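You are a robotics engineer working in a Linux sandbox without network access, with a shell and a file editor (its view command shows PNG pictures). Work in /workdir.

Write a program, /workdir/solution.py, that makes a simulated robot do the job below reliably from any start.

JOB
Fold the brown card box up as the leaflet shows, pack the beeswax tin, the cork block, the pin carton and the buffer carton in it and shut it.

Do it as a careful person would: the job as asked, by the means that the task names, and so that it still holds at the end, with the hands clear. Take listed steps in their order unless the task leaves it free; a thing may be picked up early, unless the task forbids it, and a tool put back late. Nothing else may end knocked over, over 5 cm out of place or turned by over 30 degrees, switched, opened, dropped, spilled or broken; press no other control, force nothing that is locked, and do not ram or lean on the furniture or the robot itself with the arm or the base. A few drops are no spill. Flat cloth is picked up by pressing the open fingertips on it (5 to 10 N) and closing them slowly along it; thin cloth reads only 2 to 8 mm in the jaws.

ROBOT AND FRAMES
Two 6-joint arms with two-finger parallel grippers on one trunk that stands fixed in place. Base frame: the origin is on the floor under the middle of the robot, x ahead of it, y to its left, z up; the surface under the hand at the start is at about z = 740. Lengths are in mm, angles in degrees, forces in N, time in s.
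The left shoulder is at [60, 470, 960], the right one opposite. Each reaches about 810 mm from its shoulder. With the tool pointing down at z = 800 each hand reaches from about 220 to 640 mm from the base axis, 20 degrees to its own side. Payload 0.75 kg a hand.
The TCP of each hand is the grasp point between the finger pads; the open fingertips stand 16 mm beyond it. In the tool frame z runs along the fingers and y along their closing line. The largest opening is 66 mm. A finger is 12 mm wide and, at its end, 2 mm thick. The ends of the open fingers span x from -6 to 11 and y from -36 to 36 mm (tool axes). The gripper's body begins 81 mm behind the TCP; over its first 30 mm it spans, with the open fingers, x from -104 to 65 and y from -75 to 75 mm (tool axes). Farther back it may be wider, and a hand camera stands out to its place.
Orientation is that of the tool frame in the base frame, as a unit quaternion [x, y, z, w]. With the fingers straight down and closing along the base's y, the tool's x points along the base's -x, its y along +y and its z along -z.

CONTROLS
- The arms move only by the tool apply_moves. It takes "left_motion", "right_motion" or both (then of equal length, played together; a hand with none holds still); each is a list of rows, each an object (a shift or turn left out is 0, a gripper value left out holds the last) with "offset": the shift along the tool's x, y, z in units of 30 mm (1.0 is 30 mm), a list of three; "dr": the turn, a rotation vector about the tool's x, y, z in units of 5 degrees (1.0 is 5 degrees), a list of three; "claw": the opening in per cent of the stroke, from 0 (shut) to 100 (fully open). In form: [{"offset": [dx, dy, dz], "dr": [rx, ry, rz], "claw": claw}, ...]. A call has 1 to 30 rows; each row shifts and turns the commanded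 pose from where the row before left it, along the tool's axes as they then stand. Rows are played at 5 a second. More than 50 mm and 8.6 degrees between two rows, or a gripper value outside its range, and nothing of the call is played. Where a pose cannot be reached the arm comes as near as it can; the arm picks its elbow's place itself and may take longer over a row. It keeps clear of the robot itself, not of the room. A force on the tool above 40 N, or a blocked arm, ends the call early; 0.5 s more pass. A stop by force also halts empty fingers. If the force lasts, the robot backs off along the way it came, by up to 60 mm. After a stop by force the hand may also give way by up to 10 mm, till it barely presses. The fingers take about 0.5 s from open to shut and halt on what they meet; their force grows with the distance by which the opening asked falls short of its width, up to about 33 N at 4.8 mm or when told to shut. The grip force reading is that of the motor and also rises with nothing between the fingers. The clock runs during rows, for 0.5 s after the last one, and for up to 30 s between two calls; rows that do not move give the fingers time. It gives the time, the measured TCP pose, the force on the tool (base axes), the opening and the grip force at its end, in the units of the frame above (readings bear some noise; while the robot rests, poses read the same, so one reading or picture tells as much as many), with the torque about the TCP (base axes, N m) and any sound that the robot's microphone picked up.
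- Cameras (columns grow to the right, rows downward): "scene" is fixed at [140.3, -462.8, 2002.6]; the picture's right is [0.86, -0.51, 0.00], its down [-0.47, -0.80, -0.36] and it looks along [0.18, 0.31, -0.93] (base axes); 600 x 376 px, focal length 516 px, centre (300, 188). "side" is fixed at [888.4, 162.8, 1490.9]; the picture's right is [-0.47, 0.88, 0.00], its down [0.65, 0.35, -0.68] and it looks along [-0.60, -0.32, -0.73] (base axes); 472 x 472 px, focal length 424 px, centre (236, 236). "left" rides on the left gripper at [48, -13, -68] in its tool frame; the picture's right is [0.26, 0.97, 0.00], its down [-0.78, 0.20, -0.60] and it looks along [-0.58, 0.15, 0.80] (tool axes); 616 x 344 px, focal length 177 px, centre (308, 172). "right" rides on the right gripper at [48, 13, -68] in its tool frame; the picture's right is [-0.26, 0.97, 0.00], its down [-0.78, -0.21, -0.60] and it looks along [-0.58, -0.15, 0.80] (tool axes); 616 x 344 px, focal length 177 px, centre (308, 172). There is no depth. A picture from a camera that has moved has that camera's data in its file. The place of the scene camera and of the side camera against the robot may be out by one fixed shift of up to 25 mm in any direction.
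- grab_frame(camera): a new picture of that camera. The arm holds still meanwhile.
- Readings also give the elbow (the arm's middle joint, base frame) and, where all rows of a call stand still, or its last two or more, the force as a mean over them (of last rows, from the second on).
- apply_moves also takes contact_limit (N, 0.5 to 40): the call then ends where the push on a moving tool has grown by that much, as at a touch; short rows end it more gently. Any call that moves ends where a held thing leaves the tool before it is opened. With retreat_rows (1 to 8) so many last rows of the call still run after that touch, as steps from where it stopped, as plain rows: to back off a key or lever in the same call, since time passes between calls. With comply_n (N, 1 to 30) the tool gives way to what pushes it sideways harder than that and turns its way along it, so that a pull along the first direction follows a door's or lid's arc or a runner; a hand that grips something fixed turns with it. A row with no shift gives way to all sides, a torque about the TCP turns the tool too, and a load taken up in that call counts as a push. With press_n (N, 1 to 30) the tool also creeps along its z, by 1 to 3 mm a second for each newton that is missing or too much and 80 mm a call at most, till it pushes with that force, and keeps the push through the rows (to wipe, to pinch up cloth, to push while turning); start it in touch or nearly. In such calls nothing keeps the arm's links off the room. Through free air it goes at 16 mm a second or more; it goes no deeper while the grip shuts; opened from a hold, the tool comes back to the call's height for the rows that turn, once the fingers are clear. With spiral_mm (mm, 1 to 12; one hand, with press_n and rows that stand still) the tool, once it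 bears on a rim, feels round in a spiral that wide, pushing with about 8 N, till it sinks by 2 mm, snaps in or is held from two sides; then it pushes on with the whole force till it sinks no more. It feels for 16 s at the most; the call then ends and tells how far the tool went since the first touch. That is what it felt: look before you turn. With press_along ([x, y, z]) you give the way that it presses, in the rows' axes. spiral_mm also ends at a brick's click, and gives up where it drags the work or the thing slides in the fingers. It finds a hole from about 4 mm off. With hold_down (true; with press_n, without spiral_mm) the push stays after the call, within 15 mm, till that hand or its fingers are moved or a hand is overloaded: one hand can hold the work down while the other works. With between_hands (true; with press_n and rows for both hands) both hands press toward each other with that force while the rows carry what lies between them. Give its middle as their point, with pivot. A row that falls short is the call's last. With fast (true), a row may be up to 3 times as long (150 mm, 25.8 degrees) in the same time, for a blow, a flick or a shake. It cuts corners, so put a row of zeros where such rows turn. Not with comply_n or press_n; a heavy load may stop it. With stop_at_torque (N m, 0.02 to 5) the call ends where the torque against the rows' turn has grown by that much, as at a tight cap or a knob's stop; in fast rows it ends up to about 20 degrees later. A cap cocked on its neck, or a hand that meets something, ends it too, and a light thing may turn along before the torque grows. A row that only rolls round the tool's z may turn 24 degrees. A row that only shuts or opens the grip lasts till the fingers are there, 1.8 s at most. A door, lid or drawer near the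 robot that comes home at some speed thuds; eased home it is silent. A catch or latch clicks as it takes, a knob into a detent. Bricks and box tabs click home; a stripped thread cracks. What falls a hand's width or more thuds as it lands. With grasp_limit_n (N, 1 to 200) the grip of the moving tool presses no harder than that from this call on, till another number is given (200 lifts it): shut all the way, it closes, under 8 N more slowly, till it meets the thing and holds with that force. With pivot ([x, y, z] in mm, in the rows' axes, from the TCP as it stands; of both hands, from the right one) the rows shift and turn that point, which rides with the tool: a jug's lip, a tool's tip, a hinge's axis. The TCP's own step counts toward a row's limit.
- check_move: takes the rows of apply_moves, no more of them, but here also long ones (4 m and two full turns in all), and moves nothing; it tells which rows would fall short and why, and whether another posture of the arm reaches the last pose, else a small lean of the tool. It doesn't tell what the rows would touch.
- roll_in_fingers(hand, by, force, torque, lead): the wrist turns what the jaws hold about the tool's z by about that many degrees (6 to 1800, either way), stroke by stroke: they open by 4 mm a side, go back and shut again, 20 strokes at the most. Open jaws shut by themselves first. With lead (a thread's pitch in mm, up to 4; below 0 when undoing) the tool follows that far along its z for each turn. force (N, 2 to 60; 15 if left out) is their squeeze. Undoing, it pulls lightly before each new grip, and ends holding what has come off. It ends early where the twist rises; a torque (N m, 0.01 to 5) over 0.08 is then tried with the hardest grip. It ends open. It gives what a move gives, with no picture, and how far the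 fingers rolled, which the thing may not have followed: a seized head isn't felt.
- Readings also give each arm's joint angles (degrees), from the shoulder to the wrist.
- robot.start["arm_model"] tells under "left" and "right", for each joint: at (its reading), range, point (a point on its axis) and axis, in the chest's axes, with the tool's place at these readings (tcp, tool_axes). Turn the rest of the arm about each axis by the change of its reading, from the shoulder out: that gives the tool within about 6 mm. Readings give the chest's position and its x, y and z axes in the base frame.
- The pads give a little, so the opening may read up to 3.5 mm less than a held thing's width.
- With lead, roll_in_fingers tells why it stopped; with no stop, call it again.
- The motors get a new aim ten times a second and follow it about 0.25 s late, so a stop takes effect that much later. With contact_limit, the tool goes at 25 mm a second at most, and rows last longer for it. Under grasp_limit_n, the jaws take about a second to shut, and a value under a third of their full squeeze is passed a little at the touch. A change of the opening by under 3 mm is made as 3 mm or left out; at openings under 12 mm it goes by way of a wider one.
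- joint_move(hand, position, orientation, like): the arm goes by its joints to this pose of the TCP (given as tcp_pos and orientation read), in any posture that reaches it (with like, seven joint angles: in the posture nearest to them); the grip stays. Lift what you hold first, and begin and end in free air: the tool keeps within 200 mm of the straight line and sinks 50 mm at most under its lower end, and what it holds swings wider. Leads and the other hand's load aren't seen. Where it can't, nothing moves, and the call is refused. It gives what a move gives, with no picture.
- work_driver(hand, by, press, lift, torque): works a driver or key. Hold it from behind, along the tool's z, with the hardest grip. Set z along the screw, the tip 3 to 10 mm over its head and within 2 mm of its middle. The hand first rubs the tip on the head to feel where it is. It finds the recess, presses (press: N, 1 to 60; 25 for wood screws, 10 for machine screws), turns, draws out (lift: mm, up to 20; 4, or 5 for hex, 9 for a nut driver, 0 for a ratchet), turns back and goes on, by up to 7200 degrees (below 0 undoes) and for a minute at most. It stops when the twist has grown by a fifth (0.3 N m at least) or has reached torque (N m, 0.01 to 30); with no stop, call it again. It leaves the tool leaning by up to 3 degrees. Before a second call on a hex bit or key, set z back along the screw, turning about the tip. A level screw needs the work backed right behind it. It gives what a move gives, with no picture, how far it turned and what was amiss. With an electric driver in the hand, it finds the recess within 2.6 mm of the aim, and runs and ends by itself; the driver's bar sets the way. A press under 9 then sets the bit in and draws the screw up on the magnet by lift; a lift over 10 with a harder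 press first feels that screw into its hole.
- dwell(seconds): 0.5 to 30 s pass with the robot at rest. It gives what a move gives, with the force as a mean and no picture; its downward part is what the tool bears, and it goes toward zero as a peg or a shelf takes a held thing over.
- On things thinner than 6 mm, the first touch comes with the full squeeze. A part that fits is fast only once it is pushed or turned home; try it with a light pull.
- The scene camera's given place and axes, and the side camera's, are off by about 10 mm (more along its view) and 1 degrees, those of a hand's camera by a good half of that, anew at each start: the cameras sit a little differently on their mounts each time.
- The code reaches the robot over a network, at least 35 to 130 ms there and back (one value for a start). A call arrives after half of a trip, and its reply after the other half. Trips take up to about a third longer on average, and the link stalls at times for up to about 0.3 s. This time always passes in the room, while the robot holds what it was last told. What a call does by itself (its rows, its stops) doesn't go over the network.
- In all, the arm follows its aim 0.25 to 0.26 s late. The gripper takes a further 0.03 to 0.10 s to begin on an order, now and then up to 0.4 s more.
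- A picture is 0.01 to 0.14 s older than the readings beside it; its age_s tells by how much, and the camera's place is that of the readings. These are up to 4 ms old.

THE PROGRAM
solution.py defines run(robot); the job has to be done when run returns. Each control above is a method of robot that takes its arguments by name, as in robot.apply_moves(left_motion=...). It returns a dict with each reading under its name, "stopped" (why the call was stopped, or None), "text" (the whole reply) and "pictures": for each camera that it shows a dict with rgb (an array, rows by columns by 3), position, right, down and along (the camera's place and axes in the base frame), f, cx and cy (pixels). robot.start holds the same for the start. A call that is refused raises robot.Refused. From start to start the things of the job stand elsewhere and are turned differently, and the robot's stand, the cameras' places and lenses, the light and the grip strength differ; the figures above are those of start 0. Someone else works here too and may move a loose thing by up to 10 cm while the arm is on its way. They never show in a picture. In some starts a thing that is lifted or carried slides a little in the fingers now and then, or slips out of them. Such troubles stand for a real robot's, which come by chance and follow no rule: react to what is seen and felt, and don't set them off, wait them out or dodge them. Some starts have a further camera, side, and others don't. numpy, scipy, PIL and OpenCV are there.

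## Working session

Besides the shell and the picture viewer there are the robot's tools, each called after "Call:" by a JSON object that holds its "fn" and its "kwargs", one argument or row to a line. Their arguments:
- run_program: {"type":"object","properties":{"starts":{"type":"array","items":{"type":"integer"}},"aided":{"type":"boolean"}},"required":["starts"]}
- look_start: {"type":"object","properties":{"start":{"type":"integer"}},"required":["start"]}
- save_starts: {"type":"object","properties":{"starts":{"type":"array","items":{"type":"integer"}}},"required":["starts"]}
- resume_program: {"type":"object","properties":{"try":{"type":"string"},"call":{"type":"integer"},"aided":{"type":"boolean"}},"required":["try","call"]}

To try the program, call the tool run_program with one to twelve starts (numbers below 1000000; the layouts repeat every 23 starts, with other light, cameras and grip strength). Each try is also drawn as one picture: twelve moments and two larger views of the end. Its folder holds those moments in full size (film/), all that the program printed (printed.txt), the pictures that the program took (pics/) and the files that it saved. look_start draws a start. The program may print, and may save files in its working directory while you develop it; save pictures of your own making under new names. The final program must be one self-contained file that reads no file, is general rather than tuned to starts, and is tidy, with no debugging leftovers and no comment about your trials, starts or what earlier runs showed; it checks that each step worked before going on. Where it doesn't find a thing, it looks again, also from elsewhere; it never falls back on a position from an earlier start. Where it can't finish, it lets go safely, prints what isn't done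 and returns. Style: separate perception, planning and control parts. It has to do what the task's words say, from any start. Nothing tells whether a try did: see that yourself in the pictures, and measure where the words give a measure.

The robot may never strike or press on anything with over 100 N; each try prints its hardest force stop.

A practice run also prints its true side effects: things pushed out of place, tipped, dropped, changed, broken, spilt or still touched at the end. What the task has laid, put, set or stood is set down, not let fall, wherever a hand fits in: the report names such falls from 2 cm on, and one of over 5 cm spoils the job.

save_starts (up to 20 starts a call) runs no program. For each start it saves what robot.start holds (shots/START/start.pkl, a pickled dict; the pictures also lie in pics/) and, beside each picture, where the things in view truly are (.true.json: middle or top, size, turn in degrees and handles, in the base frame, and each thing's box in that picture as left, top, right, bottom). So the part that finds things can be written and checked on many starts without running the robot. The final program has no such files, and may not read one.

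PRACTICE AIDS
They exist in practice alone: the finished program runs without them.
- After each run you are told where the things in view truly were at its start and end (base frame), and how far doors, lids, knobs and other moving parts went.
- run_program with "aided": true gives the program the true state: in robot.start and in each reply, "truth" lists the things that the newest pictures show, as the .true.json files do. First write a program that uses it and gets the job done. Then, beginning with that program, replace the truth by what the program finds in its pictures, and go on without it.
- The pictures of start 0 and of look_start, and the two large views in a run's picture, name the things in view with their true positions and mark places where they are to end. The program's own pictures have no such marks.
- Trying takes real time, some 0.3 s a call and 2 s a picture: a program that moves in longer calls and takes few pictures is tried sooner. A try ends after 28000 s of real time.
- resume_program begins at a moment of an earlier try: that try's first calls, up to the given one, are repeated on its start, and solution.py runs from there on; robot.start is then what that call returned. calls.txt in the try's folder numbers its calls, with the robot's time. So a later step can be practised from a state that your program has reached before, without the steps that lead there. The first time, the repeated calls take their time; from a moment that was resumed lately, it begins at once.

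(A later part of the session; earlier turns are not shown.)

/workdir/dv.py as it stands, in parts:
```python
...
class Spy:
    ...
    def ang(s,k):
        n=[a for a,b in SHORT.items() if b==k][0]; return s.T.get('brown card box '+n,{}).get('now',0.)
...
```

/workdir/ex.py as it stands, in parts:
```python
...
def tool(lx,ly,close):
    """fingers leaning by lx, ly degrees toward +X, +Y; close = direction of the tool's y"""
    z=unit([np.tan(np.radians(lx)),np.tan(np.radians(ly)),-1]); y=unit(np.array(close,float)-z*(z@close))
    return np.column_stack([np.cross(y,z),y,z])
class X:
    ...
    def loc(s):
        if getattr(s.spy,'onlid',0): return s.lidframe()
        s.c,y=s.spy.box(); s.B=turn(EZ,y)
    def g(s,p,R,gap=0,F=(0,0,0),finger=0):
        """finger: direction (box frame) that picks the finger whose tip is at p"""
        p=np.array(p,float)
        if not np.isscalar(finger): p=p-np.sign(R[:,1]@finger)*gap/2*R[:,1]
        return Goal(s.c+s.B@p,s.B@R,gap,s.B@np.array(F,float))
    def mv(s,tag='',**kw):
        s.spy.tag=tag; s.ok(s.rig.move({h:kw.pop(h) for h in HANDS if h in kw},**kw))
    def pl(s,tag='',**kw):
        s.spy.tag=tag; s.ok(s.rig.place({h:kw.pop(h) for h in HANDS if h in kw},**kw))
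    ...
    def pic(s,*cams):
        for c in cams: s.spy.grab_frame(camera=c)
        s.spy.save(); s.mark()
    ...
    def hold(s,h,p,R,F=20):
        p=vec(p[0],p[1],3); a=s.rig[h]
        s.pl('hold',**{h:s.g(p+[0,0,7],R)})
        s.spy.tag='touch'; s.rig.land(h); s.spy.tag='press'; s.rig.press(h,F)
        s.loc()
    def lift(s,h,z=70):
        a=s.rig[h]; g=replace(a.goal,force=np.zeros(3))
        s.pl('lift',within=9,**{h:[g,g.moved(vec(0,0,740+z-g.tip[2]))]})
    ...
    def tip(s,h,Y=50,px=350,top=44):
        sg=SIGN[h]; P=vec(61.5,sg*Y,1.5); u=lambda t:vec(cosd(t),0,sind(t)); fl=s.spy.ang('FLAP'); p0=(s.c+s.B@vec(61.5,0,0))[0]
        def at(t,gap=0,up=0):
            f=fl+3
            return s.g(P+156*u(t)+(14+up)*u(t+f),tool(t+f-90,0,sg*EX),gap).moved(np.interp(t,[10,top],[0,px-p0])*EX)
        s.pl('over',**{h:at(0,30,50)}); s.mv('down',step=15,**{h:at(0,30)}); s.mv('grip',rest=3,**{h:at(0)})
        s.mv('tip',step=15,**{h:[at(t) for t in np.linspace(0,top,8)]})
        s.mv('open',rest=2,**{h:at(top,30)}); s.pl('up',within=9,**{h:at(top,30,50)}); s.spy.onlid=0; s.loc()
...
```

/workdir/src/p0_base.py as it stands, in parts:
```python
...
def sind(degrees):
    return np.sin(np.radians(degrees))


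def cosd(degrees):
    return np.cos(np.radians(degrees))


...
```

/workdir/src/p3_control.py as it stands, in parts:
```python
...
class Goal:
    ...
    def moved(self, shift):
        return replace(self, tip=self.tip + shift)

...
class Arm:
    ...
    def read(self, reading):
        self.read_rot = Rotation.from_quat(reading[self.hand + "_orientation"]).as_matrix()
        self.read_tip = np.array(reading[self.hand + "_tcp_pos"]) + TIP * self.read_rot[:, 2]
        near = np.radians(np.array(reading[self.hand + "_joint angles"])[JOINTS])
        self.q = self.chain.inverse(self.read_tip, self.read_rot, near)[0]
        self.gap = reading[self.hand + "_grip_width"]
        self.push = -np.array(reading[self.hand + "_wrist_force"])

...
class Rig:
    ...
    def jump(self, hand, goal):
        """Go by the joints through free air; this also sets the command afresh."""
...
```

```bash
cd /workdir && cat >> ex.py <<'EOF'
    def shut3(s,h,Y=10):
        sg=SIGN[h]; o=OTHER[h]; s.loc(); P=vec(61.5,sg*Y,1.5); u=lambda t:vec(cosd(t),0,sind(t)); b0=s.spy.ang('BW')
        Rh=tool(18,0,EY); b=s.rig[o]; T=vec(-30,-sg*106.5,24); oh=lambda gap,up=0:s.g(T-up*Rh[:,2]*[0.5,1,1],Rh,gap)
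        s.rig.jump(o,oh(30,80)); s.pl('over',**{o:oh(30,45)}); s.mv('down',step=15,**{o:oh(30)}); s.mv('grip',rest=3,**{o:oh(0)}); s.loc()
        def at(t,out=0,F=None):
            H=P+43.2*u(min(t,90))+114*u(t); l=np.interp(t,[50,75,135,165],[10,30,30,5]); R=tool(l,0,EY)
            if F is None: F=np.interp(t,[b0,55,78,120,150],[0,1,5,5,4])*u(np.interp(t,[55,78,120,160],[-150,-116,-105,-100]))
            k=np.clip((t-130)/10,0,1); p=H+(1-k)*(20*R[:,2]-11.3*R[:,0])+k*(-20*u(t)+1.5*u(t-90)-5.5*R[:,0])
            return s.g(p+out*EX,R,0,F)
        s.rig.jump(h,at(b0,10).moved(85*EZ)); s.mv('gap',**{h:replace(s.rig[h].goal,gap=0)})
        s.pl('down',within=6,**{h:[at(b0,14).moved(60*EZ),at(b0,14)]})
        s.mv('raise',step=12,**{h:[at(t) for t in np.linspace(b0,80,8)]}); s.pic('side')
        s.mv('open',rest=2,**{o:oh(30)}); s.pl('leave',within=9,**{o:[oh(30,40),oh(30,60).moved(vec(-20,-sg*100,20))]})
        a=80
        for c in (95,110,130,145,155,165,172,180):
            s.mv('lid%d'%c,step=8,swing=4,**{h:[at(t) for t in np.linspace(a,c,4)]}); a=c
        s.pic('side'); s.mv('press',**{h:at(180,F=-12*EZ)},rest=2); s.spy.dwell(seconds=10); s.pic('side')
        s.mv('ease',**{h:at(180,F=0*EZ)},rest=2); s.mv('ease',**{h:at(172,F=0*EZ)},rest=2);  s.mv('ease',**{h:at(155,F=0*EZ)},rest=2)
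        s.pl('up',within=9,**{h:s.rig[h].goal.moved(60*EZ)}); s.spy.dwell(seconds=10)
EOF
cat > solution.py <<'EOF'
import sys; sys.path.insert(0,'/workdir')
from ex import *
def run(robot):
    x=X(robot,260,'045'); x.shut3('right'); x.pic('scene','side','right')
EOF
```

```text
(no output)
```

Call:
{"fn": "resume_program", "kwargs": {
  "try": "045_start18",
  "call": 260,
  "aided": true
}}

```text
start 18: the program ran to its end; ended at 820 s after 32 calls; force stops 0; side effects: none; picture: runs/047_start18/film.png
truly, at the start (base frame, mm): brown card box middle [319.0, -54.0, 741.0], turned -85.0 degrees; beeswax tin middle [325.0, 183.0, 758.0], turned 134.0 degrees; brown card box inside top [321.0, -54.0, 743.0], turned -85.0 degrees; cork block middle [385.0, 240.0, 758.0], turned 142.0 degrees; pin carton middle [312.0, -390.0, 758.0], turned 54.0 degrees; buffer carton middle [384.0, -433.0, 758.0], turned 65.0 degrees; brown card box left side middle [308.0, 74.0, 741.0], turned to 0.0 degrees (shut 90.0, open 0.0); brown card box left back ear middle [391.0, 80.0, 741.0], turned to 0.0 degrees (shut 90.0, open 0.0); brown card box left front ear middle [223.0, 67.0, 741.0], turned to -0.0 degrees (shut 90.0, open 0.0); finish goods board middle [360.0, 216.0, 744.0], turned 134.0 degrees; brown card box right side middle [330.0, -182.0, 741.0], turned to 0.0 degrees (shut 90.0, open 0.0); brown card box left lid wing middle [473.0, 77.0, 741.0], turned to 0.0 degrees (shut 90.0, open 0.0); brown card box back wall middle [402.0, -47.0, 741.0], turned to -0.0 degrees (shut 90.0, open 0.0); brown card box right back ear middle [412.0, -174.0, 741.0], turned to 0.0 degrees (shut 90.0, open 0.0); brown card box right front ear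 middle [245.0, -188.0, 741.0], turned to -0.0 degrees (shut 90.0, open 0.0); brown card box front wall middle [236.0, -61.0, 741.0], turned to -0.0 degrees (shut 90.0, open 0.0)
truly, at the end (base frame, mm): brown card box middle [251.0, -69.0, 741.0], turned -83.0 degrees; beeswax tin middle [325.0, 183.0, 758.0], turned 134.0 degrees; brown card box inside top [253.0, -69.0, 743.0], turned -83.0 degrees; cork block middle [385.0, 240.0, 758.0], turned 142.0 degrees; pin carton middle [312.0, -390.0, 758.0], turned 54.0 degrees; buffer carton middle [384.0, -433.0, 758.0], turned 65.0 degrees; brown card box lid flap middle [402.0, -50.0, 865.0], turned to 100.7 degrees (shut 90.0, open 0.0); brown card box lid middle [379.0, -53.0, 815.0], turned to 0.8 degrees (shut 90.0, open 0.0); brown card box left side middle [237.0, 37.0, 763.0], turned to 88.7 degrees (shut 90.0, open 0.0); brown card box right lid wing middle [382.0, -154.0, 827.0], turned to 92.8 degrees (shut 90.0, open 0.0); brown card box wall top middle [193.0, -77.0, 785.0], turned to 84.8 degrees (shut 90.0, open 0.0); brown card box back wall middle [327.0, -59.0, 757.0], turned to 46.7 degrees (shut 90.0, open 0.0); brown card box right back ear middle [320.0, -144.0, 763.0], turned to 88.1 degrees (shut 90.0, open 0.0); brown card box left lid wing middle [356.0, 49.0, 827.0], turned to 82.0 degrees (shut 90.0, open 0.0); brown card box inner wall middle [197.0, -76.0, 764.0], turned to 94.2 degrees (shut 90.0, open 0.0); brown card box left back ear middle [300.0, 21.0, 763.0], turned to 85.2 degrees (shut 90.0, open 0.0)
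truly, parts that move: brown card box left side turns from 90 (shut) to 0 (open) degrees: 0 at the start, 0 to 88.8 on the way, 88.7 at the end; brown card box left back ear turns from 90 (shut) to 0 (open) degrees: 0 at the start, 0 to 88.1 on the way, 85.2 at the end; brown card box left front ear turns from 90 (shut) to 0 (open) degrees: -0 at the start, -0 to -0 on the way, -0 at the end; brown card box right side turns from 90 (shut) to 0 (open) degrees: 0 at the start, 0 to 88.8 on the way, 88.8 at the end; brown card box left lid wing turns from 90 (shut) to 0 (open) degrees: 0 at the start, 0 to 82 on the way, 82 at the end; brown card box back wall turns from 90 (shut) to 0 (open) degrees: -0 at the start, -0 to 74.2 on the way, 46.7 at the end; brown card box right back ear turns from 90 (shut) to 0 (open) degrees: 0 at the start, 0 to 88.1 on the way, 88.1 at the end; brown card box right front ear turns from 90 (shut) to 0 (open) degrees: -0 at the start, -0 to -0 on the way, -0 at the end
```

```bash
cd /workdir && ./L | cut -c1-200
```

```text
#261  L(-44,112,94) e(-157.2,-95.3,-66.0) P(-0,-4,-0)   | box=301,-67,741/y7/t0 LS=89 RS=89 LFE=90 RFE=90 LBE=85 RBE=88 FW=89 WT=80 IW=99 BW=46 FLAP=101 LW=82 RW=93 
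#262 over L(-38,103,66) e(-1.1,-3.4,-0.3) P(0,-0,-1) w30  |  
#263  L(-38,105,64) e(-1.0,-1.0,-2.5) P(-0,2,0) w30  |  
#264 down L(-27,111,29) e(2.4,2.2,5.0) P(-1,1,-1) w30  | box=303,-69,742/y8/t0 WT=85 IW=94 BW=44 
#265 grip L(-24,109,26) e(2.7,3.4,2.4) P(0,-1,-7) w2  | box=301,-65,742/y9/t0 
#266  R(193,-11,172) e(87.2,40.8,27.6) P(4,3,2) w30  | box=302,-65,743/y9/t1 
#267 gap R(192,-11,161) e(-1.3,-0.6,-10.6) P(3,2,2)   |  
#268 down R(196,-11,95) e(-2.5,-1.1,-1.1) P(-1,-0,-1)   |  
#269 raise R(111,-10,147) e(2.3,-1.4,2.1) P(-5,-3,-4)   | box=301,-66,741/y9/t0 LBE=88 BW=74 LID=4.3 
#270  pic side |  
#271 open L(17,106,27) e(0.3,3.2,2.7) P(0,-3,-2) w30  | box=251,-69,741/y7/t0 LBE=85 BW=47 LID=0.8 
#272 leave L(0,207,102) e(0.6,2.4,1.2) P(-2,3,-0) w30  |  
#273 lid95 R(117,-8,140) e(-5.3,1.7,-6.4) P(-3,-5,1)   |  
#274 lid110 R(88,-9,135) e(-4.4,2.1,-5.5) P(-2,-4,2)   |  
#275 lid130 R(56,-11,115) e(-2.3,1.0,-4.9) P(-2,-3,1)   |  
#276 lid145 R(38,-10,98) e(-2.5,2.4,-4.2) P(2,2,-0)   |  
#277 lid155 R(30,-10,83) e(-3.1,2.3,-4.4) P(2,3,-1)   |  
#278 lid165 R(25,-11,68) e(-2.5,1.8,-3.4) P(2,2,-0)   |  
#279 lid172 R(23,-13,55) e(-1.8,0.5,-4.3) P(-1,0,-2)   |  
#280 lid180 R(23,-12,42) e(-0.9,1.0,-4.2) P(-1,-0,-2)   |  
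#281  pic side |  
#282 press R(21,-17,36) e(-2.9,-3.5,-10.5) P(-1,-0,-2)   |  
#283   |  
#284  pic side |  
#285 ease R(26,-8,47) e(2.8,4.9,0.6) P(-1,-0,1)   |  
#286 ease R(26,-9,61) e(1.2,4.3,1.2) P(-0,-1,3)   |  
#287 ease R(34,-9,87) e(1.0,3.8,0.1) P(-2,-3,2)   |  
#288 up R(33,-9,150) e(-0.1,3.9,3.0) P(0,0,2)   |  
#289   |  
#290  pic scene |  
#291  pic side |  
#292  pic right |  
```

```bash
cd /workdir && python - <<'EOF'
s=open('ex.py').read()
s=s.replace("Rh=tool(18,0,EY); b=s.rig[o]; T=vec(-30,-sg*106.5,24); oh=lambda gap,up=0:s.g(T-up*Rh[:,2]*[0.5,1,1],Rh,gap)","Rh=tool(37,0,EY); b=s.rig[o]; T=vec(5,-sg*106.5,24); oh=lambda gap,up=0:s.g(T+up*vec(-.3,0,1),Rh,gap)")
s=s.replace("l=np.interp(t,[50,75,135,165],[10,30,30,5])","l=np.interp(t,[50,75,135,165],[15,32,32,5])")
s=s.replace("""        s.mv('raise',step=12,**{h:[at(t) for t in np.linspace(b0,80,8)]}); s.pic('side')
        s.mv('open',rest=2,**{o:oh(30)}); s.pl('leave',within=9,**{o:[oh(30,40),oh(30,60).moved(vec(-20,-sg*100,20))]})
        a=80
        for c in (95,110,130,""","""        s.mv('raise',step=12,**{h:[at(t) for t in np.linspace(b0,80,8)]}); s.mv('raise',step=12,**{h:[at(t) for t in np.linspace(80,112,8)]}); s.pic('side')
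        s.mv('open',rest=2,**{o:oh(24)}); s.pl('leave',within=9,**{o:[oh(24).moved(s.B@vec(-28,0,36)),oh(24).moved(s.B@vec(-30,-sg*110,50))]})
        a=112
        for c in (130,""")
open('ex.py','w').write(s)
EOF
cat > solution.py <<'EOF'
import sys; sys.path.insert(0,'/workdir')
from ex import *
def run(robot):
    x=X(robot,253,'044'); x.spy.onlid=1; x.loc()
    x.tip('right',px=378); x.pic('scene'); x.shut3('right',Y=35); x.pic('scene','side','right')
EOF
```

```text
(no output)
```

Call:
{"fn": "resume_program", "kwargs": {
  "try": "044_start18",
  "call": 253,
  "aided": true
}}

```text
start 18: the program ran to its end; ended at 817 s after 37 calls; force stops 0; side effects: care box lid is still touched; picture: runs/048_start18/film.png
truly, at the start (base frame, mm): brown card box middle [319.0, -54.0, 741.0], turned -85.0 degrees; beeswax tin middle [325.0, 183.0, 758.0], turned 134.0 degrees; brown card box inside top [321.0, -54.0, 743.0], turned -85.0 degrees; cork block middle [385.0, 240.0, 758.0], turned 142.0 degrees; pin carton middle [312.0, -390.0, 758.0], turned 54.0 degrees; buffer carton middle [384.0, -433.0, 758.0], turned 65.0 degrees; brown card box left side middle [308.0, 74.0, 741.0], turned to 0.0 degrees (shut 90.0, open 0.0); brown card box left back ear middle [391.0, 80.0, 741.0], turned to 0.0 degrees (shut 90.0, open 0.0); brown card box left front ear middle [223.0, 67.0, 741.0], turned to -0.0 degrees (shut 90.0, open 0.0); finish goods board middle [360.0, 216.0, 744.0], turned 134.0 degrees; brown card box right side middle [330.0, -182.0, 741.0], turned to 0.0 degrees (shut 90.0, open 0.0); brown card box left lid wing middle [473.0, 77.0, 741.0], turned to 0.0 degrees (shut 90.0, open 0.0); brown card box back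 wall middle [402.0, -47.0, 741.0], turned to -0.0 degrees (shut 90.0, open 0.0); brown card box right back ear middle [412.0, -174.0, 741.0], turned to 0.0 degrees (shut 90.0, open 0.0); brown card box right front ear middle [245.0, -188.0, 741.0], turned to -0.0 degrees (shut 90.0, open 0.0); brown card box front wall middle [236.0, -61.0, 741.0], turned to -0.0 degrees (shut 90.0, open 0.0)
truly, at the end (base frame, mm): brown card box middle [250.0, -62.0, 764.0], turned -90.0 degrees; beeswax tin middle [325.0, 183.0, 758.0], turned 134.0 degrees; brown card box inside top [251.0, -62.0, 766.0], turned -90.0 degrees; cork block middle [385.0, 240.0, 758.0], turned 142.0 degrees; pin carton middle [312.0, -390.0, 758.0], turned 54.0 degrees; buffer carton middle [384.0, -433.0, 758.0], turned 65.0 degrees; brown card box lid middle [298.0, -62.0, 885.0], turned to 19.4 degrees (shut 90.0, open 0.0); brown card box lid flap middle [269.0, -62.0, 932.0], turned to 100.6 degrees (shut 90.0, open 0.0); brown card box right lid wing middle [282.0, -163.0, 884.0], turned to 92.7 degrees (shut 90.0, open 0.0); brown card box back wall middle [309.0, -62.0, 809.0], turned to 62.6 degrees (shut 90.0, open 0.0); brown card box left side middle [242.0, 45.0, 784.0], turned to 88.5 degrees (shut 90.0, open 0.0); brown card box left lid wing middle [282.0, 42.0, 884.0], turned to 81.9 degrees (shut 90.0, open 0.0); brown card box left back ear middle [297.0, 21.0, 807.0], turned to 86.9 degrees (shut 90.0, open 0.0); finish goods board middle [360.0, 216.0, 744.0], turned 134.0 degrees; brown card box right side middle [242.0, -169.0, 784.0], turned to 88.5 degrees (shut 90.0, open 0.0); brown card box wall top middle [180.0, -62.0, 783.0], turned to 79.9 degrees (shut 90.0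, open 0.0)
truly, parts that move: brown card box left side turns from 90 (shut) to 0 (open) degrees: 0 at the start, 0 to 88.5 on the way, 88.5 at the end; brown card box left back ear turns from 90 (shut) to 0 (open) degrees: 0 at the start, 0 to 90.1 on the way, 86.9 at the end; brown card box left front ear turns from 90 (shut) to 0 (open) degrees: -0 at the start, -0 to -0 on the way, -0 at the end; brown card box right side turns from 90 (shut) to 0 (open) degrees: 0 at the start, 0 to 88.5 on the way, 88.5 at the end; brown card box left lid wing turns from 90 (shut) to 0 (open) degrees: 0 at the start, 0 to 82 on the way, 81.9 at the end; brown card box back wall turns from 90 (shut) to 0 (open) degrees: -0 at the start, -0 to 90.6 on the way, 62.6 at the end; brown card box right back ear turns from 90 (shut) to 0 (open) degrees: 0 at the start, 0 to 90.1 on the way, 88.7 at the end; brown card box right front ear turns from 90 (shut) to 0 (open) degrees: -0 at the start, -0 to -0 on the way, -0 at the end
```

```bash
cd /workdir && ./L | cut -c1-200
```

```text
#254 over R(203,-49,65) e(0.8,1.4,1.4) P(-6,-4,2) w30  | box=285,-64,782/y8/t42 LS=89 RS=89 LFE=90 RFE=90 LBE=84 RBE=88 FW=89 WT=80 IW=99 BW=42 FLAP=100 LW=82 RW=93 
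#255 down R(215,-49,14) e(1.1,0.8,-0.7) P(4,3,-1) w30  |  
#256 grip R(216,-49,15) e(2.1,0.9,-0.6) P(2,1,-1) w2  | box=286,-66,782/y9/t41 FLAP=102 
#257 tip R(211,-56,118) e(1.2,0.5,0.5) P(-3,-4,3) w2  | box=330,-67,742/y7/t0 LBE=85 BW=46 
#258 open R(211,-57,120) e(1.7,-0.3,2.2) P(-2,-5,2) w30  | box=331,-67,741/y7/t0 FLAP=101 
#259 up R(168,-57,146) e(0.9,-0.1,1.2) P(-3,-3,2) w30  |  
#260  pic scene |  
#261  L(-20,112,97) e(-104.4,-99.2,-63.2) P(0,-4,-0)   |  
#262 over L(-9,104,68) e(-0.8,-2.5,-0.9) P(0,-2,-1) w30  |  
#263 down L(4,107,24) e(-1.2,0.8,-0.0) P(1,-3,-2) w30  |  
#264 grip L(6,105,25) e(0.1,-0.4,0.5) P(2,-3,-2) w2  | box=332,-66,742/y8/t0 
#265  R(194,-35,173) e(89.1,13.2,28.7) P(-2,-2,-1) w30  |  
#266 gap R(194,-35,173) e(-0.4,-0.1,-0.4) P(4,2,0)   |  
#267 down R(199,-35,98) e(-0.3,-0.5,-0.6) P(-1,-1,-1)   | box=333,-66,742/y8/t0 
#268 raise R(107,-32,146) e(-3.1,0.1,1.0) P(-4,-4,-4)   | box=332,-67,741/y7/t0 LBE=88 BW=76 LID=4.7 
#269 raise R(36,-33,139) e(-4.2,0.7,-0.3) P(-2,-2,-4)   | LS=88 LBE=90 BW=91 LID=22 
#270  pic side |  
#271 open L(3,109,24) e(-0.4,1.0,-0.0) P(-0,-3,-2) w24  | LS=89 
#272 leave L(-28,218,72) e(-0.1,1.2,-1.7) P(-0,3,2) w24  | box=331,-67,741/y7/t0 RBE=90 
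#273 lid130 R(21,-31,118) e(-4.8,-1.3,-2.6) P(-2,-3,1)   | box=318,-71,741/y3/t0 LID=35 
#274 lid145 R(35,-30,99) e(-4.1,-2.3,-3.3) P(2,4,-2)   | box=290,-72,741/y-3/t0 LID=34 
#275 lid155 R(48,-28,84) e(-2.6,-2.2,-3.1) P(0,2,-0)   | box=272,-71,741/y-7/t0 BW=90 LID=31 FLAP=100 
#276 lid165 R(66,-33,67) e(-2.1,-2.3,-3.8) P(2,4,-1)   | box=249,-66,741/y-6/t0 LBE=89 RBE=89 BW=86 LID=25 
#277 lid172 R(69,-39,57) e(-1.0,-3.4,-2.7) P(-1,-0,-4)   | box=243,-65,741/y-3/t0 BW=87 LID=26 FLAP=102 
#278 lid180 R(73,-37,53) e(4.0,-0.6,6.6) P(-2,3,-17)   | box=243,-64,741/y-3/t0 BW=81 LID=34 FLAP=113 
#279  pic side |  
#280 press R(74,-37,53) e(4.7,-0.1,6.3) P(-2,0,-22)   | BW=80 LID=35 
#281   | box=242,-64,741/y-3/t0 LBE=88 BW=78 LID=36 
#282  pic side |  
#283 ease R(75,-36,54) e(5.8,1.4,7.5) P(0,4,-2)   | box=243,-63,741/y-3/t0 FLAP=112 
#284 ease R(75,-43,60) e(1.8,-1.2,0.6) P(-2,0,2)   | box=238,-62,742/y0/t1 LBE=89 BW=83 LID=26 FLAP=103 
#285 ease R(75,-42,87) e(-0.7,-0.4,-0.1) P(-3,-4,1)   | box=244,-62,752/y0/t9 LBE=88 BW=78 LID=24 FLAP=101 
#286 up R(69,-41,147) e(-0.8,0.0,0.3) P(-2,-0,2)   | box=249,-62,766/y0/t24 LBE=87 BW=63 LID=19.7 
#287   | box=250,-62,764/y0/t22 LID=19.4 
#288  pic scene |  
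#289  pic side |  
#290  pic right |  
```

```bash
cd /workdir && python - <<'EOF'
s=open('ex.py').read()
s=s.replace("l=np.interp(t,[50,75,135,165],[15,32,32,5])","l=np.interp(t,[50,65,80,100,138,160,172],[15,33,48,55,55,28,10])")
s=s.replace("u(np.interp(t,[55,78,120,160],[-150,-116,-105,-100]))","u(np.interp(t,[55,78,115,160],[-150,-116,-98,-95]))")
s=s.replace("k=np.clip((t-130)/10,0,1)","k=np.clip((t-145)/8,0,1)")
open('ex.py','w').write(s)
EOF
cat > solution.py <<'EOF'
import sys; sys.path.insert(0,'/workdir')
from ex import *
def run(robot):
    x=X(robot,260,'048'); x.shut3('right',Y=45); x.pic('scene','side','right')
EOF
```

```text
(no output)
```

Call:
{"fn": "resume_program", "kwargs": {
  "try": "048_start18",
  "call": 260,
  "aided": true
}}

```text
start 18: the program ran to its end; ended at 818 s after 30 calls; force stops 0; side effects: care box front is still touched; care box lid is still touched; picture: runs/049_start18/film.png
truly, at the start (base frame, mm): brown card box middle [319.0, -54.0, 741.0], turned -85.0 degrees; beeswax tin middle [325.0, 183.0, 758.0], turned 134.0 degrees; brown card box inside top [321.0, -54.0, 743.0], turned -85.0 degrees; cork block middle [385.0, 240.0, 758.0], turned 142.0 degrees; pin carton middle [312.0, -390.0, 758.0], turned 54.0 degrees; buffer carton middle [384.0, -433.0, 758.0], turned 65.0 degrees; brown card box left side middle [308.0, 74.0, 741.0], turned to 0.0 degrees (shut 90.0, open 0.0); brown card box left back ear middle [391.0, 80.0, 741.0], turned to 0.0 degrees (shut 90.0, open 0.0); brown card box left front ear middle [223.0, 67.0, 741.0], turned to -0.0 degrees (shut 90.0, open 0.0); finish goods board middle [360.0, 216.0, 744.0], turned 134.0 degrees; brown card box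 right side middle [330.0, -182.0, 741.0], turned to 0.0 degrees (shut 90.0, open 0.0); brown card box left lid wing middle [473.0, 77.0, 741.0], turned to 0.0 degrees (shut 90.0, open 0.0); brown card box back wall middle [402.0, -47.0, 741.0], turned to -0.0 degrees (shut 90.0, open 0.0); brown card box right back ear middle [412.0, -174.0, 741.0], turned to 0.0 degrees (shut 90.0, open 0.0); brown card box right front ear middle [245.0, -188.0, 741.0], turned to -0.0 degrees (shut 90.0, open 0.0); brown card box front wall middle [236.0, -61.0, 741.0], turned to -0.0 degrees (shut 90.0, open 0.0)
truly, at the end (base frame, mm): brown card box middle [237.0, -68.0, 741.0], turned -90.0 degrees; beeswax tin middle [325.0, 183.0, 758.0], turned 134.0 degrees; cork block middle [385.0, 240.0, 758.0], turned 142.0 degrees; pin carton middle [312.0, -390.0, 758.0], turned 54.0 degrees; buffer carton middle [384.0, -433.0, 758.0], turned 65.0 degrees; brown card box lid flap middle [297.0, -68.0, 889.0], turned to 100.6 degrees (shut 90.0, open 0.0); brown card box lid middle [316.0, -68.0, 837.0], turned to 28.7 degrees (shut 90.0, open 0.0); brown card box right lid wing middle [300.0, -170.0, 839.0], turned to 92.7 degrees (shut 90.0, open 0.0); brown card box left lid wing middle [301.0, 36.0, 839.0], turned to 79.6 degrees (shut 90.0, open 0.0); brown card box left side middle [237.0, 39.0, 763.0], turned to 88.5 degrees (shut 90.0, open 0.0); finish goods board middle [360.0, 216.0, 744.0], turned 134.0 degrees; brown card box left back ear middle [297.0, 14.0, 764.0], turned to 87.0 degrees (shut 90.0, open 0.0); brown card box back wall middle [309.0, -68.0, 761.0], turned to 63.5 degrees (shut 90.0, open 0.0); brown card box right side middle [238.0, -175.0, 763.0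], turned to 88.5 degrees (shut 90.0, open 0.0); brown card box wall top middle [179.0, -68.0, 785.0], turned to 79.9 degrees (shut 90.0, open 0.0); brown card box inner wall middle [183.0, -68.0, 765.0], turned to 99.0 degrees (shut 90.0, open 0.0)
truly, parts that move: brown card box left side turns from 90 (shut) to 0 (open) degrees: 0 at the start, 0 to 88.5 on the way, 88.5 at the end; brown card box left back ear turns from 90 (shut) to 0 (open) degrees: 0 at the start, 0 to 90.1 on the way, 87 at the end; brown card box left front ear turns from 90 (shut) to 0 (open) degrees: -0 at the start, -0 to -0 on the way, -0 at the end; brown card box right side turns from 90 (shut) to 0 (open) degrees: 0 at the start, 0 to 88.6 on the way, 88.5 at the end; brown card box left lid wing turns from 90 (shut) to 0 (open) degrees: 0 at the start, 0 to 82 on the way, 79.6 at the end; brown card box back wall turns from 90 (shut) to 0 (open) degrees: -0 at the start, -0 to 90.6 on the way, 63.5 at the end; brown card box right back ear turns from 90 (shut) to 0 (open) degrees: 0 at the start, 0 to 90.1 on the way, 88.7 at the end; brown card box right front ear turns from 90 (shut) to 0 (open) degrees: -0 at the start, -0 to -0 on the way, -0 at the end
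```

```bash
cd /workdir && ./L | cut -c1-200 | tail -26
```

```text
#265  R(193,-45,174) e(88.6,2.4,29.2) P(7,3,2) w30  | box=333,-67,743/y8/t1 
#266 gap R(192,-44,173) e(-0.2,0.8,-0.1) P(-0,1,-1)   |  
#267 down R(199,-45,99) e(-1.1,-0.0,0.1) P(-1,0,-2)   |  
#268 raise R(108,-42,149) e(-4.0,0.5,-2.7) P(-4,-3,-2)   | box=332,-68,741/y7/t0 LBE=88 BW=76 LID=4.6 
#269 raise R(41,-43,147) e(-1.1,-0.0,-1.2) P(-3,-2,-3)   | LBE=90 BW=91 LID=18.1 
#270  pic side |  
#271 open L(5,108,25) e(1.2,0.9,1.0) P(0,-3,-1) w24  | LID=18.2 
#272 leave L(-28,217,72) e(0.2,0.3,-1.5) P(1,3,2) w24  | RBE=90 LID=18.3 
#273 lid130 R(3,-44,124) e(-4.9,0.2,-5.7) P(1,1,-5)   | box=335,-67,741/y8/t0 RBE=89 LID=43 
#274 lid145 R(-5,-45,117) e(6.7,1.2,12.8) P(-4,1,-10)   | box=334,-66,742/y8/t1 LS=88 RBE=90 LID=47 LW=81 
#275 lid155 R(-3,-44,114) e(16.5,2.1,25.2) P(-3,4,-26)   | box=333,-66,741/y8/t0 LID=46 LW=80 
#276 lid165 R(51,-36,68) e(-2.4,-1.1,-4.0) P(1,3,-1)   | box=265,-75,741/y-6/t0 BW=90 LID=38 FLAP=100 
#277 lid172 R(66,-35,58) e(1.1,-1.9,-2.7) P(1,4,-3)   | box=253,-73,741/y-8/t0 LBE=89 RBE=89 BW=85 LID=34 FLAP=103 
#278 lid180 R(72,-33,55) e(6.9,0.2,7.5) P(-2,3,-18)   | box=252,-73,741/y-8/t0 BW=79 LID=42 FLAP=110 
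#279  pic side |  
#280 press R(74,-34,54) e(9.2,0.1,6.8) P(-4,0,-23)   | LBE=88 BW=76 LID=45 
#281   | box=252,-72,741/y-8/t0 BW=75 LID=46 
#282  pic side |  
#283 ease R(72,-32,56) e(7.3,3.3,9.0) P(-1,3,-3)   | box=252,-71,741/y-8/t0 BW=77 LID=43 FLAP=108 
#284 ease R(74,-41,61) e(2.7,0.6,1.0) P(-1,-1,3)   | box=244,-69,742/y-4/t0 LBE=89 BW=80 LID=35 FLAP=101 
#285 ease R(83,-48,89) e(0.8,-2.2,-0.3) P(-3,-5,2)   | box=238,-68,742/y0/t0 BW=82 LID=33 
#286 up R(82,-44,149) e(0.5,0.9,-0.1) P(-2,-0,2)   | box=238,-69,742/y0/t0 LS=89 LBE=87 BW=66 LID=29 
#287   | box=237,-68,741/y0/t0 BW=64 
#288  pic scene |  
#289  pic side |  
#290  pic right |  
```

```bash
cd /workdir && cat > solution.py <<'EOF'
import sys; sys.path.insert(0,'/workdir')
from ex import *
def run(robot):
    x=X(robot,253,'044'); x.spy.onlid=1; x.loc(); s=x; h='left'; sg=1
    x.pl('ready',within=9,right=x.g((165,-45,80),tool(0,20,EY))); x.hold('right',(165,-45),tool(0,20,EY),18)
    H=vec(170,102,1.5); u=lambda t:vec(0,cosd(t),sind(t))
    def at(th,off=1.5,f=1): return s.g(H+27*u(th)-off*u(th+90),tool(0,-15,EY),0,f*np.interp(th,[80,130,170],[0,4,7])*u(th+90))
    s.pl('over',within=5,**{h:[at(80,22).moved(50*EZ),at(80,22)]})
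    for a0,b in((80,130),(130,165)): s.mv('flat',step=6,**{h:[at(t) for t in np.linspace(a0,b,5)]})
    s.spy.dwell(seconds=20)
    s.mv('back',step=12,**{h:[at(t,4,0) for t in np.linspace(165,90,5)]+[at(90,10,0).moved(vec(0,60,120))]}); x.lift('right',90); x.pic('scene'); x.loc()
    x.tip('right',px=378); x.pic('scene'); x.shut3('right',Y=45); x.pic('scene','side','right')
EOF
```

```text
(no output)
```

Call:
{"fn": "resume_program", "kwargs": {
  "try": "044_start18",
  "call": 253,
  "aided": true
}}

```text
start 18: the program ran to its end; ended at 862 s after 48 calls; force stops 0; side effects: care box front is still touched; care box lid is still touched; picture: runs/050_start18/film.png
truly, at the start (base frame, mm): brown card box middle [319.0, -54.0, 741.0], turned -85.0 degrees; beeswax tin middle [325.0, 183.0, 758.0], turned 134.0 degrees; brown card box inside top [321.0, -54.0, 743.0], turned -85.0 degrees; cork block middle [385.0, 240.0, 758.0], turned 142.0 degrees; pin carton middle [312.0, -390.0, 758.0], turned 54.0 degrees; buffer carton middle [384.0, -433.0, 758.0], turned 65.0 degrees; brown card box left side middle [308.0, 74.0, 741.0], turned to 0.0 degrees (shut 90.0, open 0.0); brown card box left back ear middle [391.0, 80.0, 741.0], turned to 0.0 degrees (shut 90.0, open 0.0); brown card box left front ear middle [223.0, 67.0, 741.0], turned to -0.0 degrees (shut 90.0, open 0.0); finish goods board middle [360.0, 216.0, 744.0], turned 134.0 degrees; brown card box right side middle [330.0, -182.0, 741.0], turned to 0.0 degrees (shut 90.0, open 0.0); brown card box left lid wing middle [473.0, 77.0, 741.0], turned to 0.0 degrees (shut 90.0, open 0.0); brown card box back wall middle [402.0, -47.0, 741.0], turned to -0.0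 degrees (shut 90.0, open 0.0); brown card box right back ear middle [412.0, -174.0, 741.0], turned to 0.0 degrees (shut 90.0, open 0.0); brown card box right front ear middle [245.0, -188.0, 741.0], turned to -0.0 degrees (shut 90.0, open 0.0); brown card box front wall middle [236.0, -61.0, 741.0], turned to -0.0 degrees (shut 90.0, open 0.0)
truly, at the end (base frame, mm): brown card box middle [244.0, -47.0, 741.0], turned -94.0 degrees; beeswax tin middle [325.0, 183.0, 758.0], turned 134.0 degrees; brown card box inside top [246.0, -47.0, 743.0], turned -94.0 degrees; cork block middle [385.0, 240.0, 758.0], turned 142.0 degrees; pin carton middle [312.0, -390.0, 758.0], turned 54.0 degrees; buffer carton middle [384.0, -433.0, 758.0], turned 65.0 degrees; brown card box lid flap middle [300.0, -50.0, 888.0], turned to 100.5 degrees (shut 90.0, open 0.0); brown card box right lid wing middle [298.0, -152.0, 838.0], turned to 92.7 degrees (shut 90.0, open 0.0); brown card box lid middle [321.0, -52.0, 836.0], turned to 31.8 degrees (shut 90.0, open 0.0); brown card box left side middle [251.0, 60.0, 763.0], turned to 88.5 degrees (shut 90.0, open 0.0); brown card box left lid wing middle [312.0, 48.0, 838.0], turned to 99.6 degrees (shut 90.0, open 0.0); brown card box left back ear middle [309.0, 32.0, 764.0], turned to 86.9 degrees (shut 90.0, open 0.0); finish goods board middle [360.0, 216.0, 744.0], turned 134.0 degrees; brown card box back wall middle [316.0, -51.0, 761.0], turned to 62.8 degrees (shut 90.0, open 0.0); brown card box right side middle [237.0, -154.0, 763.0], turned to 88.5 degrees (shut 90.0, open 0.0); brown card box wall top middle [186.0, -43.0, 785.0], turned to 79.9 degrees (shut 90.0, open 0.0)
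truly, parts that move: brown card box left side turns from 90 (shut) to 0 (open) degrees: 0 at the start, 0 to 88.5 on the way, 88.5 at the end; brown card box left back ear turns from 90 (shut) to 0 (open) degrees: 0 at the start, 0 to 90.1 on the way, 86.9 at the end; brown card box left front ear turns from 90 (shut) to 0 (open) degrees: -0 at the start, -0 to -0 on the way, -0 at the end; brown card box right side turns from 90 (shut) to 0 (open) degrees: 0 at the start, 0 to 88.5 on the way, 88.5 at the end; brown card box left lid wing turns from 90 (shut) to 0 (open) degrees: 0 at the start, 0 to 166.3 on the way, 99.6 at the end; brown card box back wall turns from 90 (shut) to 0 (open) degrees: -0 at the start, -0 to 90.6 on the way, 62.8 at the end; brown card box right back ear turns from 90 (shut) to 0 (open) degrees: 0 at the start, 0 to 90.1 on the way, 88.7 at the end; brown card box right front ear turns from 90 (shut) to 0 (open) degrees: -0 at the start, -0 to -0 on the way, -0 at the end
```

```bash
cd /workdir && ./L | cut -c1-200 | grep -v 'pic\|over\|ready\|gap'
```

```text
#255 hold R(165,-47,11) e(0.2,-1.7,0.9) P(-1,0,-1)   |  
#256 touch R(164,-46,2) e(-1.0,-1.2,-8.4) P(5,4,-8)   |  
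#257 press R(164,-46,1) e(-0.9,-1.3,-0.3) P(-3,-1,-16)   |  
#259 flat L(172,85,22) e(2.0,-1.0,-1.0) P(2,-6,-1)   | LW=133 
#260 flat L(171,75,8) e(1.5,-1.0,-1.7) P(2,-2,-4)   | LW=163 
#261   | LW=166 
#262 back L(178,172,151) e(-0.7,0.9,2.8) P(-3,4,2)   | LW=100 
#263 lift R(166,-43,93) e(0.9,1.8,2.9) P(-1,-1,2)   |  
#266 down R(212,-49,14) e(-2.3,0.5,-1.5) P(4,3,-2) w31  |  
#267 grip R(214,-49,14) e(-0.5,1.3,-1.5) P(1,0,-2) w2  | box=283,-66,783/y9/t42 FLAP=102 
#268 tip R(209,-55,116) e(-0.4,1.5,-1.8) P(-3,-3,3) w2  | box=327,-64,742/y7/t0 LBE=85 BW=45 
#269 open R(208,-56,118) e(-1.0,1.2,0.5) P(-2,-2,2) w30  | box=327,-64,741/y7/t0 FLAP=101 
#270 up R(167,-55,145) e(0.1,1.8,0.7) P(-3,-3,2) w30  |  
#272  L(-21,112,97) e(-138.2,-67.5,-51.6) P(0,-3,-2)   |  
#274 down L(3,105,24) e(-1.7,-1.4,-0.4) P(0,-3,-2) w30  |  
#275 grip L(4,105,23) e(-1.3,-3.2,-1.1) P(1,-3,-0) w2  | box=329,-66,742/y8/t0 
#276  R(195,-46,173) e(87.5,2.0,28.3) P(6,4,1) w30  | box=330,-66,742/y8/t0 
#278 down R(200,-44,95) e(-0.8,0.9,-1.7) P(-1,-1,-1)   |  
#279 raise R(108,-43,150) e(-3.7,-0.1,-1.7) P(-4,-3,-1)   | box=329,-66,741/y7/t0 LBE=88 BW=75 LID=4.5 
#280 raise R(41,-45,149) e(-1.1,-0.5,0.4) P(-2,-4,-4)   | LBE=90 BW=91 LID=16.8 
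#282 open L(3,106,24) e(-0.2,-0.3,-0.1) P(0,-4,-2) w24  | LID=17.3 
#283 leave L(-30,214,74) e(-0.8,-1.9,-0.2) P(-1,3,2) w24  | RBE=90 LID=17.5 
#284 lid130 R(1,-45,126) e(-3.4,1.7,-3.5) P(0,-0,-5)   | box=336,-63,741/y7/t0 LID=40 
#285 lid145 R(-19,-45,103) e(-2.2,1.0,-1.1) P(0,-0,-0)   | box=337,-64,741/y7/t0 LID=55 
#286 lid155 R(19,-42,88) e(-2.3,-0.5,-1.0) P(1,1,-1)   | box=300,-70,741/y-6/t0 LID=47 FLAP=100 
#287 lid165 R(49,-38,70) e(-0.1,-2.3,-2.3) P(1,3,-2)   | box=273,-67,741/y-14/t0 RBE=89 BW=89 LID=41 
#288 lid172 R(63,-40,59) e(3.2,-2.0,-1.3) P(-2,3,-2)   | box=262,-62,741/y-15/t0 BW=88 LID=35 
#289 lid180 R(67,-40,57) e(9.0,0.4,9.4) P(-2,4,-20)   | box=262,-61,741/y-14/t0 LBE=89 BW=82 LID=42 FLAP=107 
#291 press R(68,-40,56) e(10.3,0.5,9.1) P(-3,1,-24)   | BW=80 LID=44 
#292   | box=261,-61,741/y-14/t0 BW=79 LID=45 
#294 ease R(67,-39,58) e(8.9,3.8,10.8) P(-1,3,-3)   | box=262,-59,741/y-14/t0 BW=80 LID=43 
#295 ease R(66,-45,62) e(4.4,0.2,2.2) P(-2,-1,2)   | box=259,-57,742/y-12/t0 BW=82 LID=37 FLAP=101 
#296 ease R(73,-53,89) e(1.2,-0.6,0.4) P(-1,-3,3)   | box=252,-52,744/y-7/t2 BW=83 LID=36 
#297 up R(67,-63,149) e(1.0,-1.0,0.3) P(-0,-0,1)   | box=254,-48,762/y-3/t19 LBE=87 BW=66 LID=31 
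#298   | box=244,-47,741/y-4/t0 BW=63 LID=32 
```

```bash
cd /workdir && python - <<'EOF'
s=open('ex.py').read()
s=s.replace("l=np.interp(t,[50,65,80,100,138,160,172],[15,33,48,55,55,28,10])","l=np.interp(t,[50,65,80,100,162,168,176],[18,33,48,54,54,40,20])")
s=s.replace("k=np.clip((t-145)/8,0,1)","k=np.clip((t-158)/6,0,1)")
s=s.replace("for c in (130,145,155,165,172,180)","for c in (130,145,155,162,168,174,180)")
open('ex.py','w').write(s)
EOF
grep -n 'pic scene' runs/050*/log.txt
cat > solution.py <<'EOF'
import sys; sys.path.insert(0,'/workdir')
from ex import *
def run(robot):
    x=X(robot,264,'050'); x.spy.onlid=1; x.loc()
    x.tip('right',px=402); x.pic('scene'); x.shut3('right',Y=45); x.pic('scene','side','right')
EOF
```

```text
11:#264  pic scene |  
18:#271  pic scene |  
46:#299  pic scene |  
```

Call:
{"fn": "resume_program", "kwargs": {
  "try": "050_start18",
  "call": 264,
  "aided": true
}}

```text
start 18: the program ran to its end; ended at 864 s after 38 calls; force stops 0; side effects: none; picture: runs/051_start18/film.png
truly, at the start (base frame, mm): brown card box middle [319.0, -54.0, 741.0], turned -85.0 degrees; beeswax tin middle [325.0, 183.0, 758.0], turned 134.0 degrees; brown card box inside top [321.0, -54.0, 743.0], turned -85.0 degrees; cork block middle [385.0, 240.0, 758.0], turned 142.0 degrees; pin carton middle [312.0, -390.0, 758.0], turned 54.0 degrees; buffer carton middle [384.0, -433.0, 758.0], turned 65.0 degrees; brown card box left side middle [308.0, 74.0, 741.0], turned to 0.0 degrees (shut 90.0, open 0.0); brown card box left back ear middle [391.0, 80.0, 741.0], turned to 0.0 degrees (shut 90.0, open 0.0); brown card box left front ear middle [223.0, 67.0, 741.0], turned to -0.0 degrees (shut 90.0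, open 0.0); finish goods board middle [360.0, 216.0, 744.0], turned 134.0 degrees; brown card box right side middle [330.0, -182.0, 741.0], turned to 0.0 degrees (shut 90.0, open 0.0); brown card box left lid wing middle [473.0, 77.0, 741.0], turned to 0.0 degrees (shut 90.0, open 0.0); brown card box back wall middle [402.0, -47.0, 741.0], turned to -0.0 degrees (shut 90.0, open 0.0); brown card box right back ear middle [412.0, -174.0, 741.0], turned to 0.0 degrees (shut 90.0, open 0.0); brown card box right front ear middle [245.0, -188.0, 741.0], turned to -0.0 degrees (shut 90.0, open 0.0); brown card box front wall middle [236.0, -61.0, 741.0], turned to -0.0 degrees (shut 90.0, open 0.0)
truly, at the end (base frame, mm): brown card box middle [355.0, -70.0, 741.0], turned -87.0 degrees; beeswax tin middle [325.0, 183.0, 758.0], turned 134.0 degrees; brown card box inside top [356.0, -69.0, 743.0], turned -87.0 degrees; cork block middle [385.0, 240.0, 758.0], turned 142.0 degrees; pin carton middle [312.0, -390.0, 758.0], turned 54.0 degrees; buffer carton middle [384.0, -433.0, 758.0], turned 65.0 degrees; brown card box lid flap middle [395.0, -67.0, 875.0], turned to 100.2 degrees (shut 90.0, open 0.0); brown card box right lid wing middle [416.0, -168.0, 827.0], turned to 92.6 degrees (shut 90.0, open 0.0); brown card box lid middle [426.0, -66.0, 829.0], turned to 55.4 degrees (shut 90.0, open 0.0); finish goods board middle [360.0, 216.0, 744.0], turned 134.0 degrees; brown card box wall top middle [296.0, -73.0, 785.0], turned to 79.9 degrees (shut 90.0, open 0.0); brown card box left side middle [349.0, 37.0, 763.0], turned to 89.5 degrees (shut 90.0, open 0.0); brown card box inner wall middle [300.0, -72.0, 765.0], turned to 99.0 degrees (shut 90.0, open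 0.0); brown card box right side middle [360.0, -176.0, 763.0], turned to 89.6 degrees (shut 90.0, open 0.0); brown card box front wall middle [293.0, -73.0, 763.0], turned to 89.4 degrees (shut 90.0, open 0.0); brown card box right back ear middle [418.0, -149.0, 763.0], turned to 88.3 degrees (shut 90.0, open 0.0)
truly, parts that move: brown card box left side turns from 90 (shut) to 0 (open) degrees: 0 at the start, 0 to 89.5 on the way, 89.5 at the end; brown card box left back ear turns from 90 (shut) to 0 (open) degrees: 0 at the start, 0 to 90.1 on the way, 90.1 at the end; brown card box left front ear turns from 90 (shut) to 0 (open) degrees: -0 at the start, -0 to -0 on the way, -0 at the end; brown card box right side turns from 90 (shut) to 0 (open) degrees: 0 at the start, 0 to 89.6 on the way, 89.6 at the end; brown card box left lid wing turns from 90 (shut) to 0 (open) degrees: 0 at the start, 0 to 166.3 on the way, 99.7 at the end; brown card box back wall turns from 90 (shut) to 0 (open) degrees: -0 at the start, -0 to 90.6 on the way, 83.7 at the end; brown card box right back ear turns from 90 (shut) to 0 (open) degrees: 0 at the start, 0 to 90.1 on the way, 88.3 at the end; brown card box right front ear turns from 90 (shut) to 0 (open) degrees: -0 at the start, -0 to -0 on the way, -0 at the end
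```

```bash
cd /workdir && ./L | cut -c1-200 | tail -22
```

```text
#281  pic side |  
#282 open L(4,107,24) e(-0.1,-0.1,0.0) P(0,-5,-1) w24  | LID=17.9 
#283 leave L(-29,215,74) e(-1.2,-1.4,0.1) P(0,2,2) w24  | RBE=90 LID=18.1 
#284 lid130 R(2,-45,126) e(-4.1,0.3,-3.5) P(0,0,-5)   | box=360,-66,741/y7/t0 LID=40 
#285 lid145 R(-19,-47,103) e(-4.1,-1.3,-4.4) P(0,1,-4)   | box=361,-66,741/y7/t0 LID=56 
#286 lid155 R(-28,-49,86) e(-2.5,-3.1,-4.4) P(-1,-1,-4)   | LID=66 FLAP=100 
#287 lid162 R(-33,-49,75) e(-2.4,-3.8,-4.1) P(-1,-0,-3)   | LID=73 
#288 lid168 R(-35,-45,67) e(-2.8,0.8,-1.9) P(-1,0,0)   | LID=78 
#289 lid174 R(-34,-46,56) e(-1.9,-1.2,-2.0) P(2,2,-2)   | box=360,-67,742/y7/t0 LID=85 
#290 lid180 R(-33,-46,45) e(-3.1,-2.5,-2.7) P(1,0,-4)   | box=358,-69,741/y6/t0 LID=91 
#291  pic side |  
#292 press R(-33,-47,41) e(-4.3,-3.9,-6.7) P(-2,-2,-8)   | box=357,-70,741/y6/t0 RS=90 LID=93 
#293   | box=357,-71,741/y6/t0 FLAP=101 
#294  pic side |  
#295 ease R(-30,-46,51) e(0.4,0.6,2.6) P(-0,0,2)   | box=359,-66,741/y6/t0 RBE=89 BW=87 LID=92 FLAP=100 
#296 ease R(-31,-45,63) e(-0.3,0.0,1.2) P(-3,-3,1)   | box=360,-67,741/y6/t0 BW=86 LID=85 
#297 ease R(-24,-47,90) e(-0.6,-1.8,-0.6) P(-0,-1,-2)   | BW=84 LID=71 
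#298 up R(-17,-44,150) e(-1.4,-0.3,0.1) P(-0,1,2)   | box=355,-70,741/y3/t0 LS=90 RBE=88 LID=55 
#299   |  
#300  pic scene |  
#301  pic side |  
#302  pic right |  
```

```bash
cd /workdir; cat > solution.py <<'EOF'
import sys; sys.path.insert(0,'/workdir')
from ex import *
def run(robot):
    x=X(robot,292,'051'); g=x.rig['right'].goal; up=replace(g,force=np.zeros(3)); u=lambda t:vec(cosd(t),0,sind(t))
    arc=[up.moved(x.B@(93*(u(t)-u(180)))) for t in (180,170,160,150,140)]
    for n in (3,8):
        for i in range(n): x.spy.dwell(seconds=30)
        x.mv('ease',step=8,right=arc,rest=3); x.spy.dwell(seconds=5); x.mv('press',step=8,right=arc[::-1]+[g])
    x.mv('ease',step=8,right=arc,rest=3); x.spy.dwell(seconds=30); x.pic('scene')
EOF
```

```text
(no output)
```

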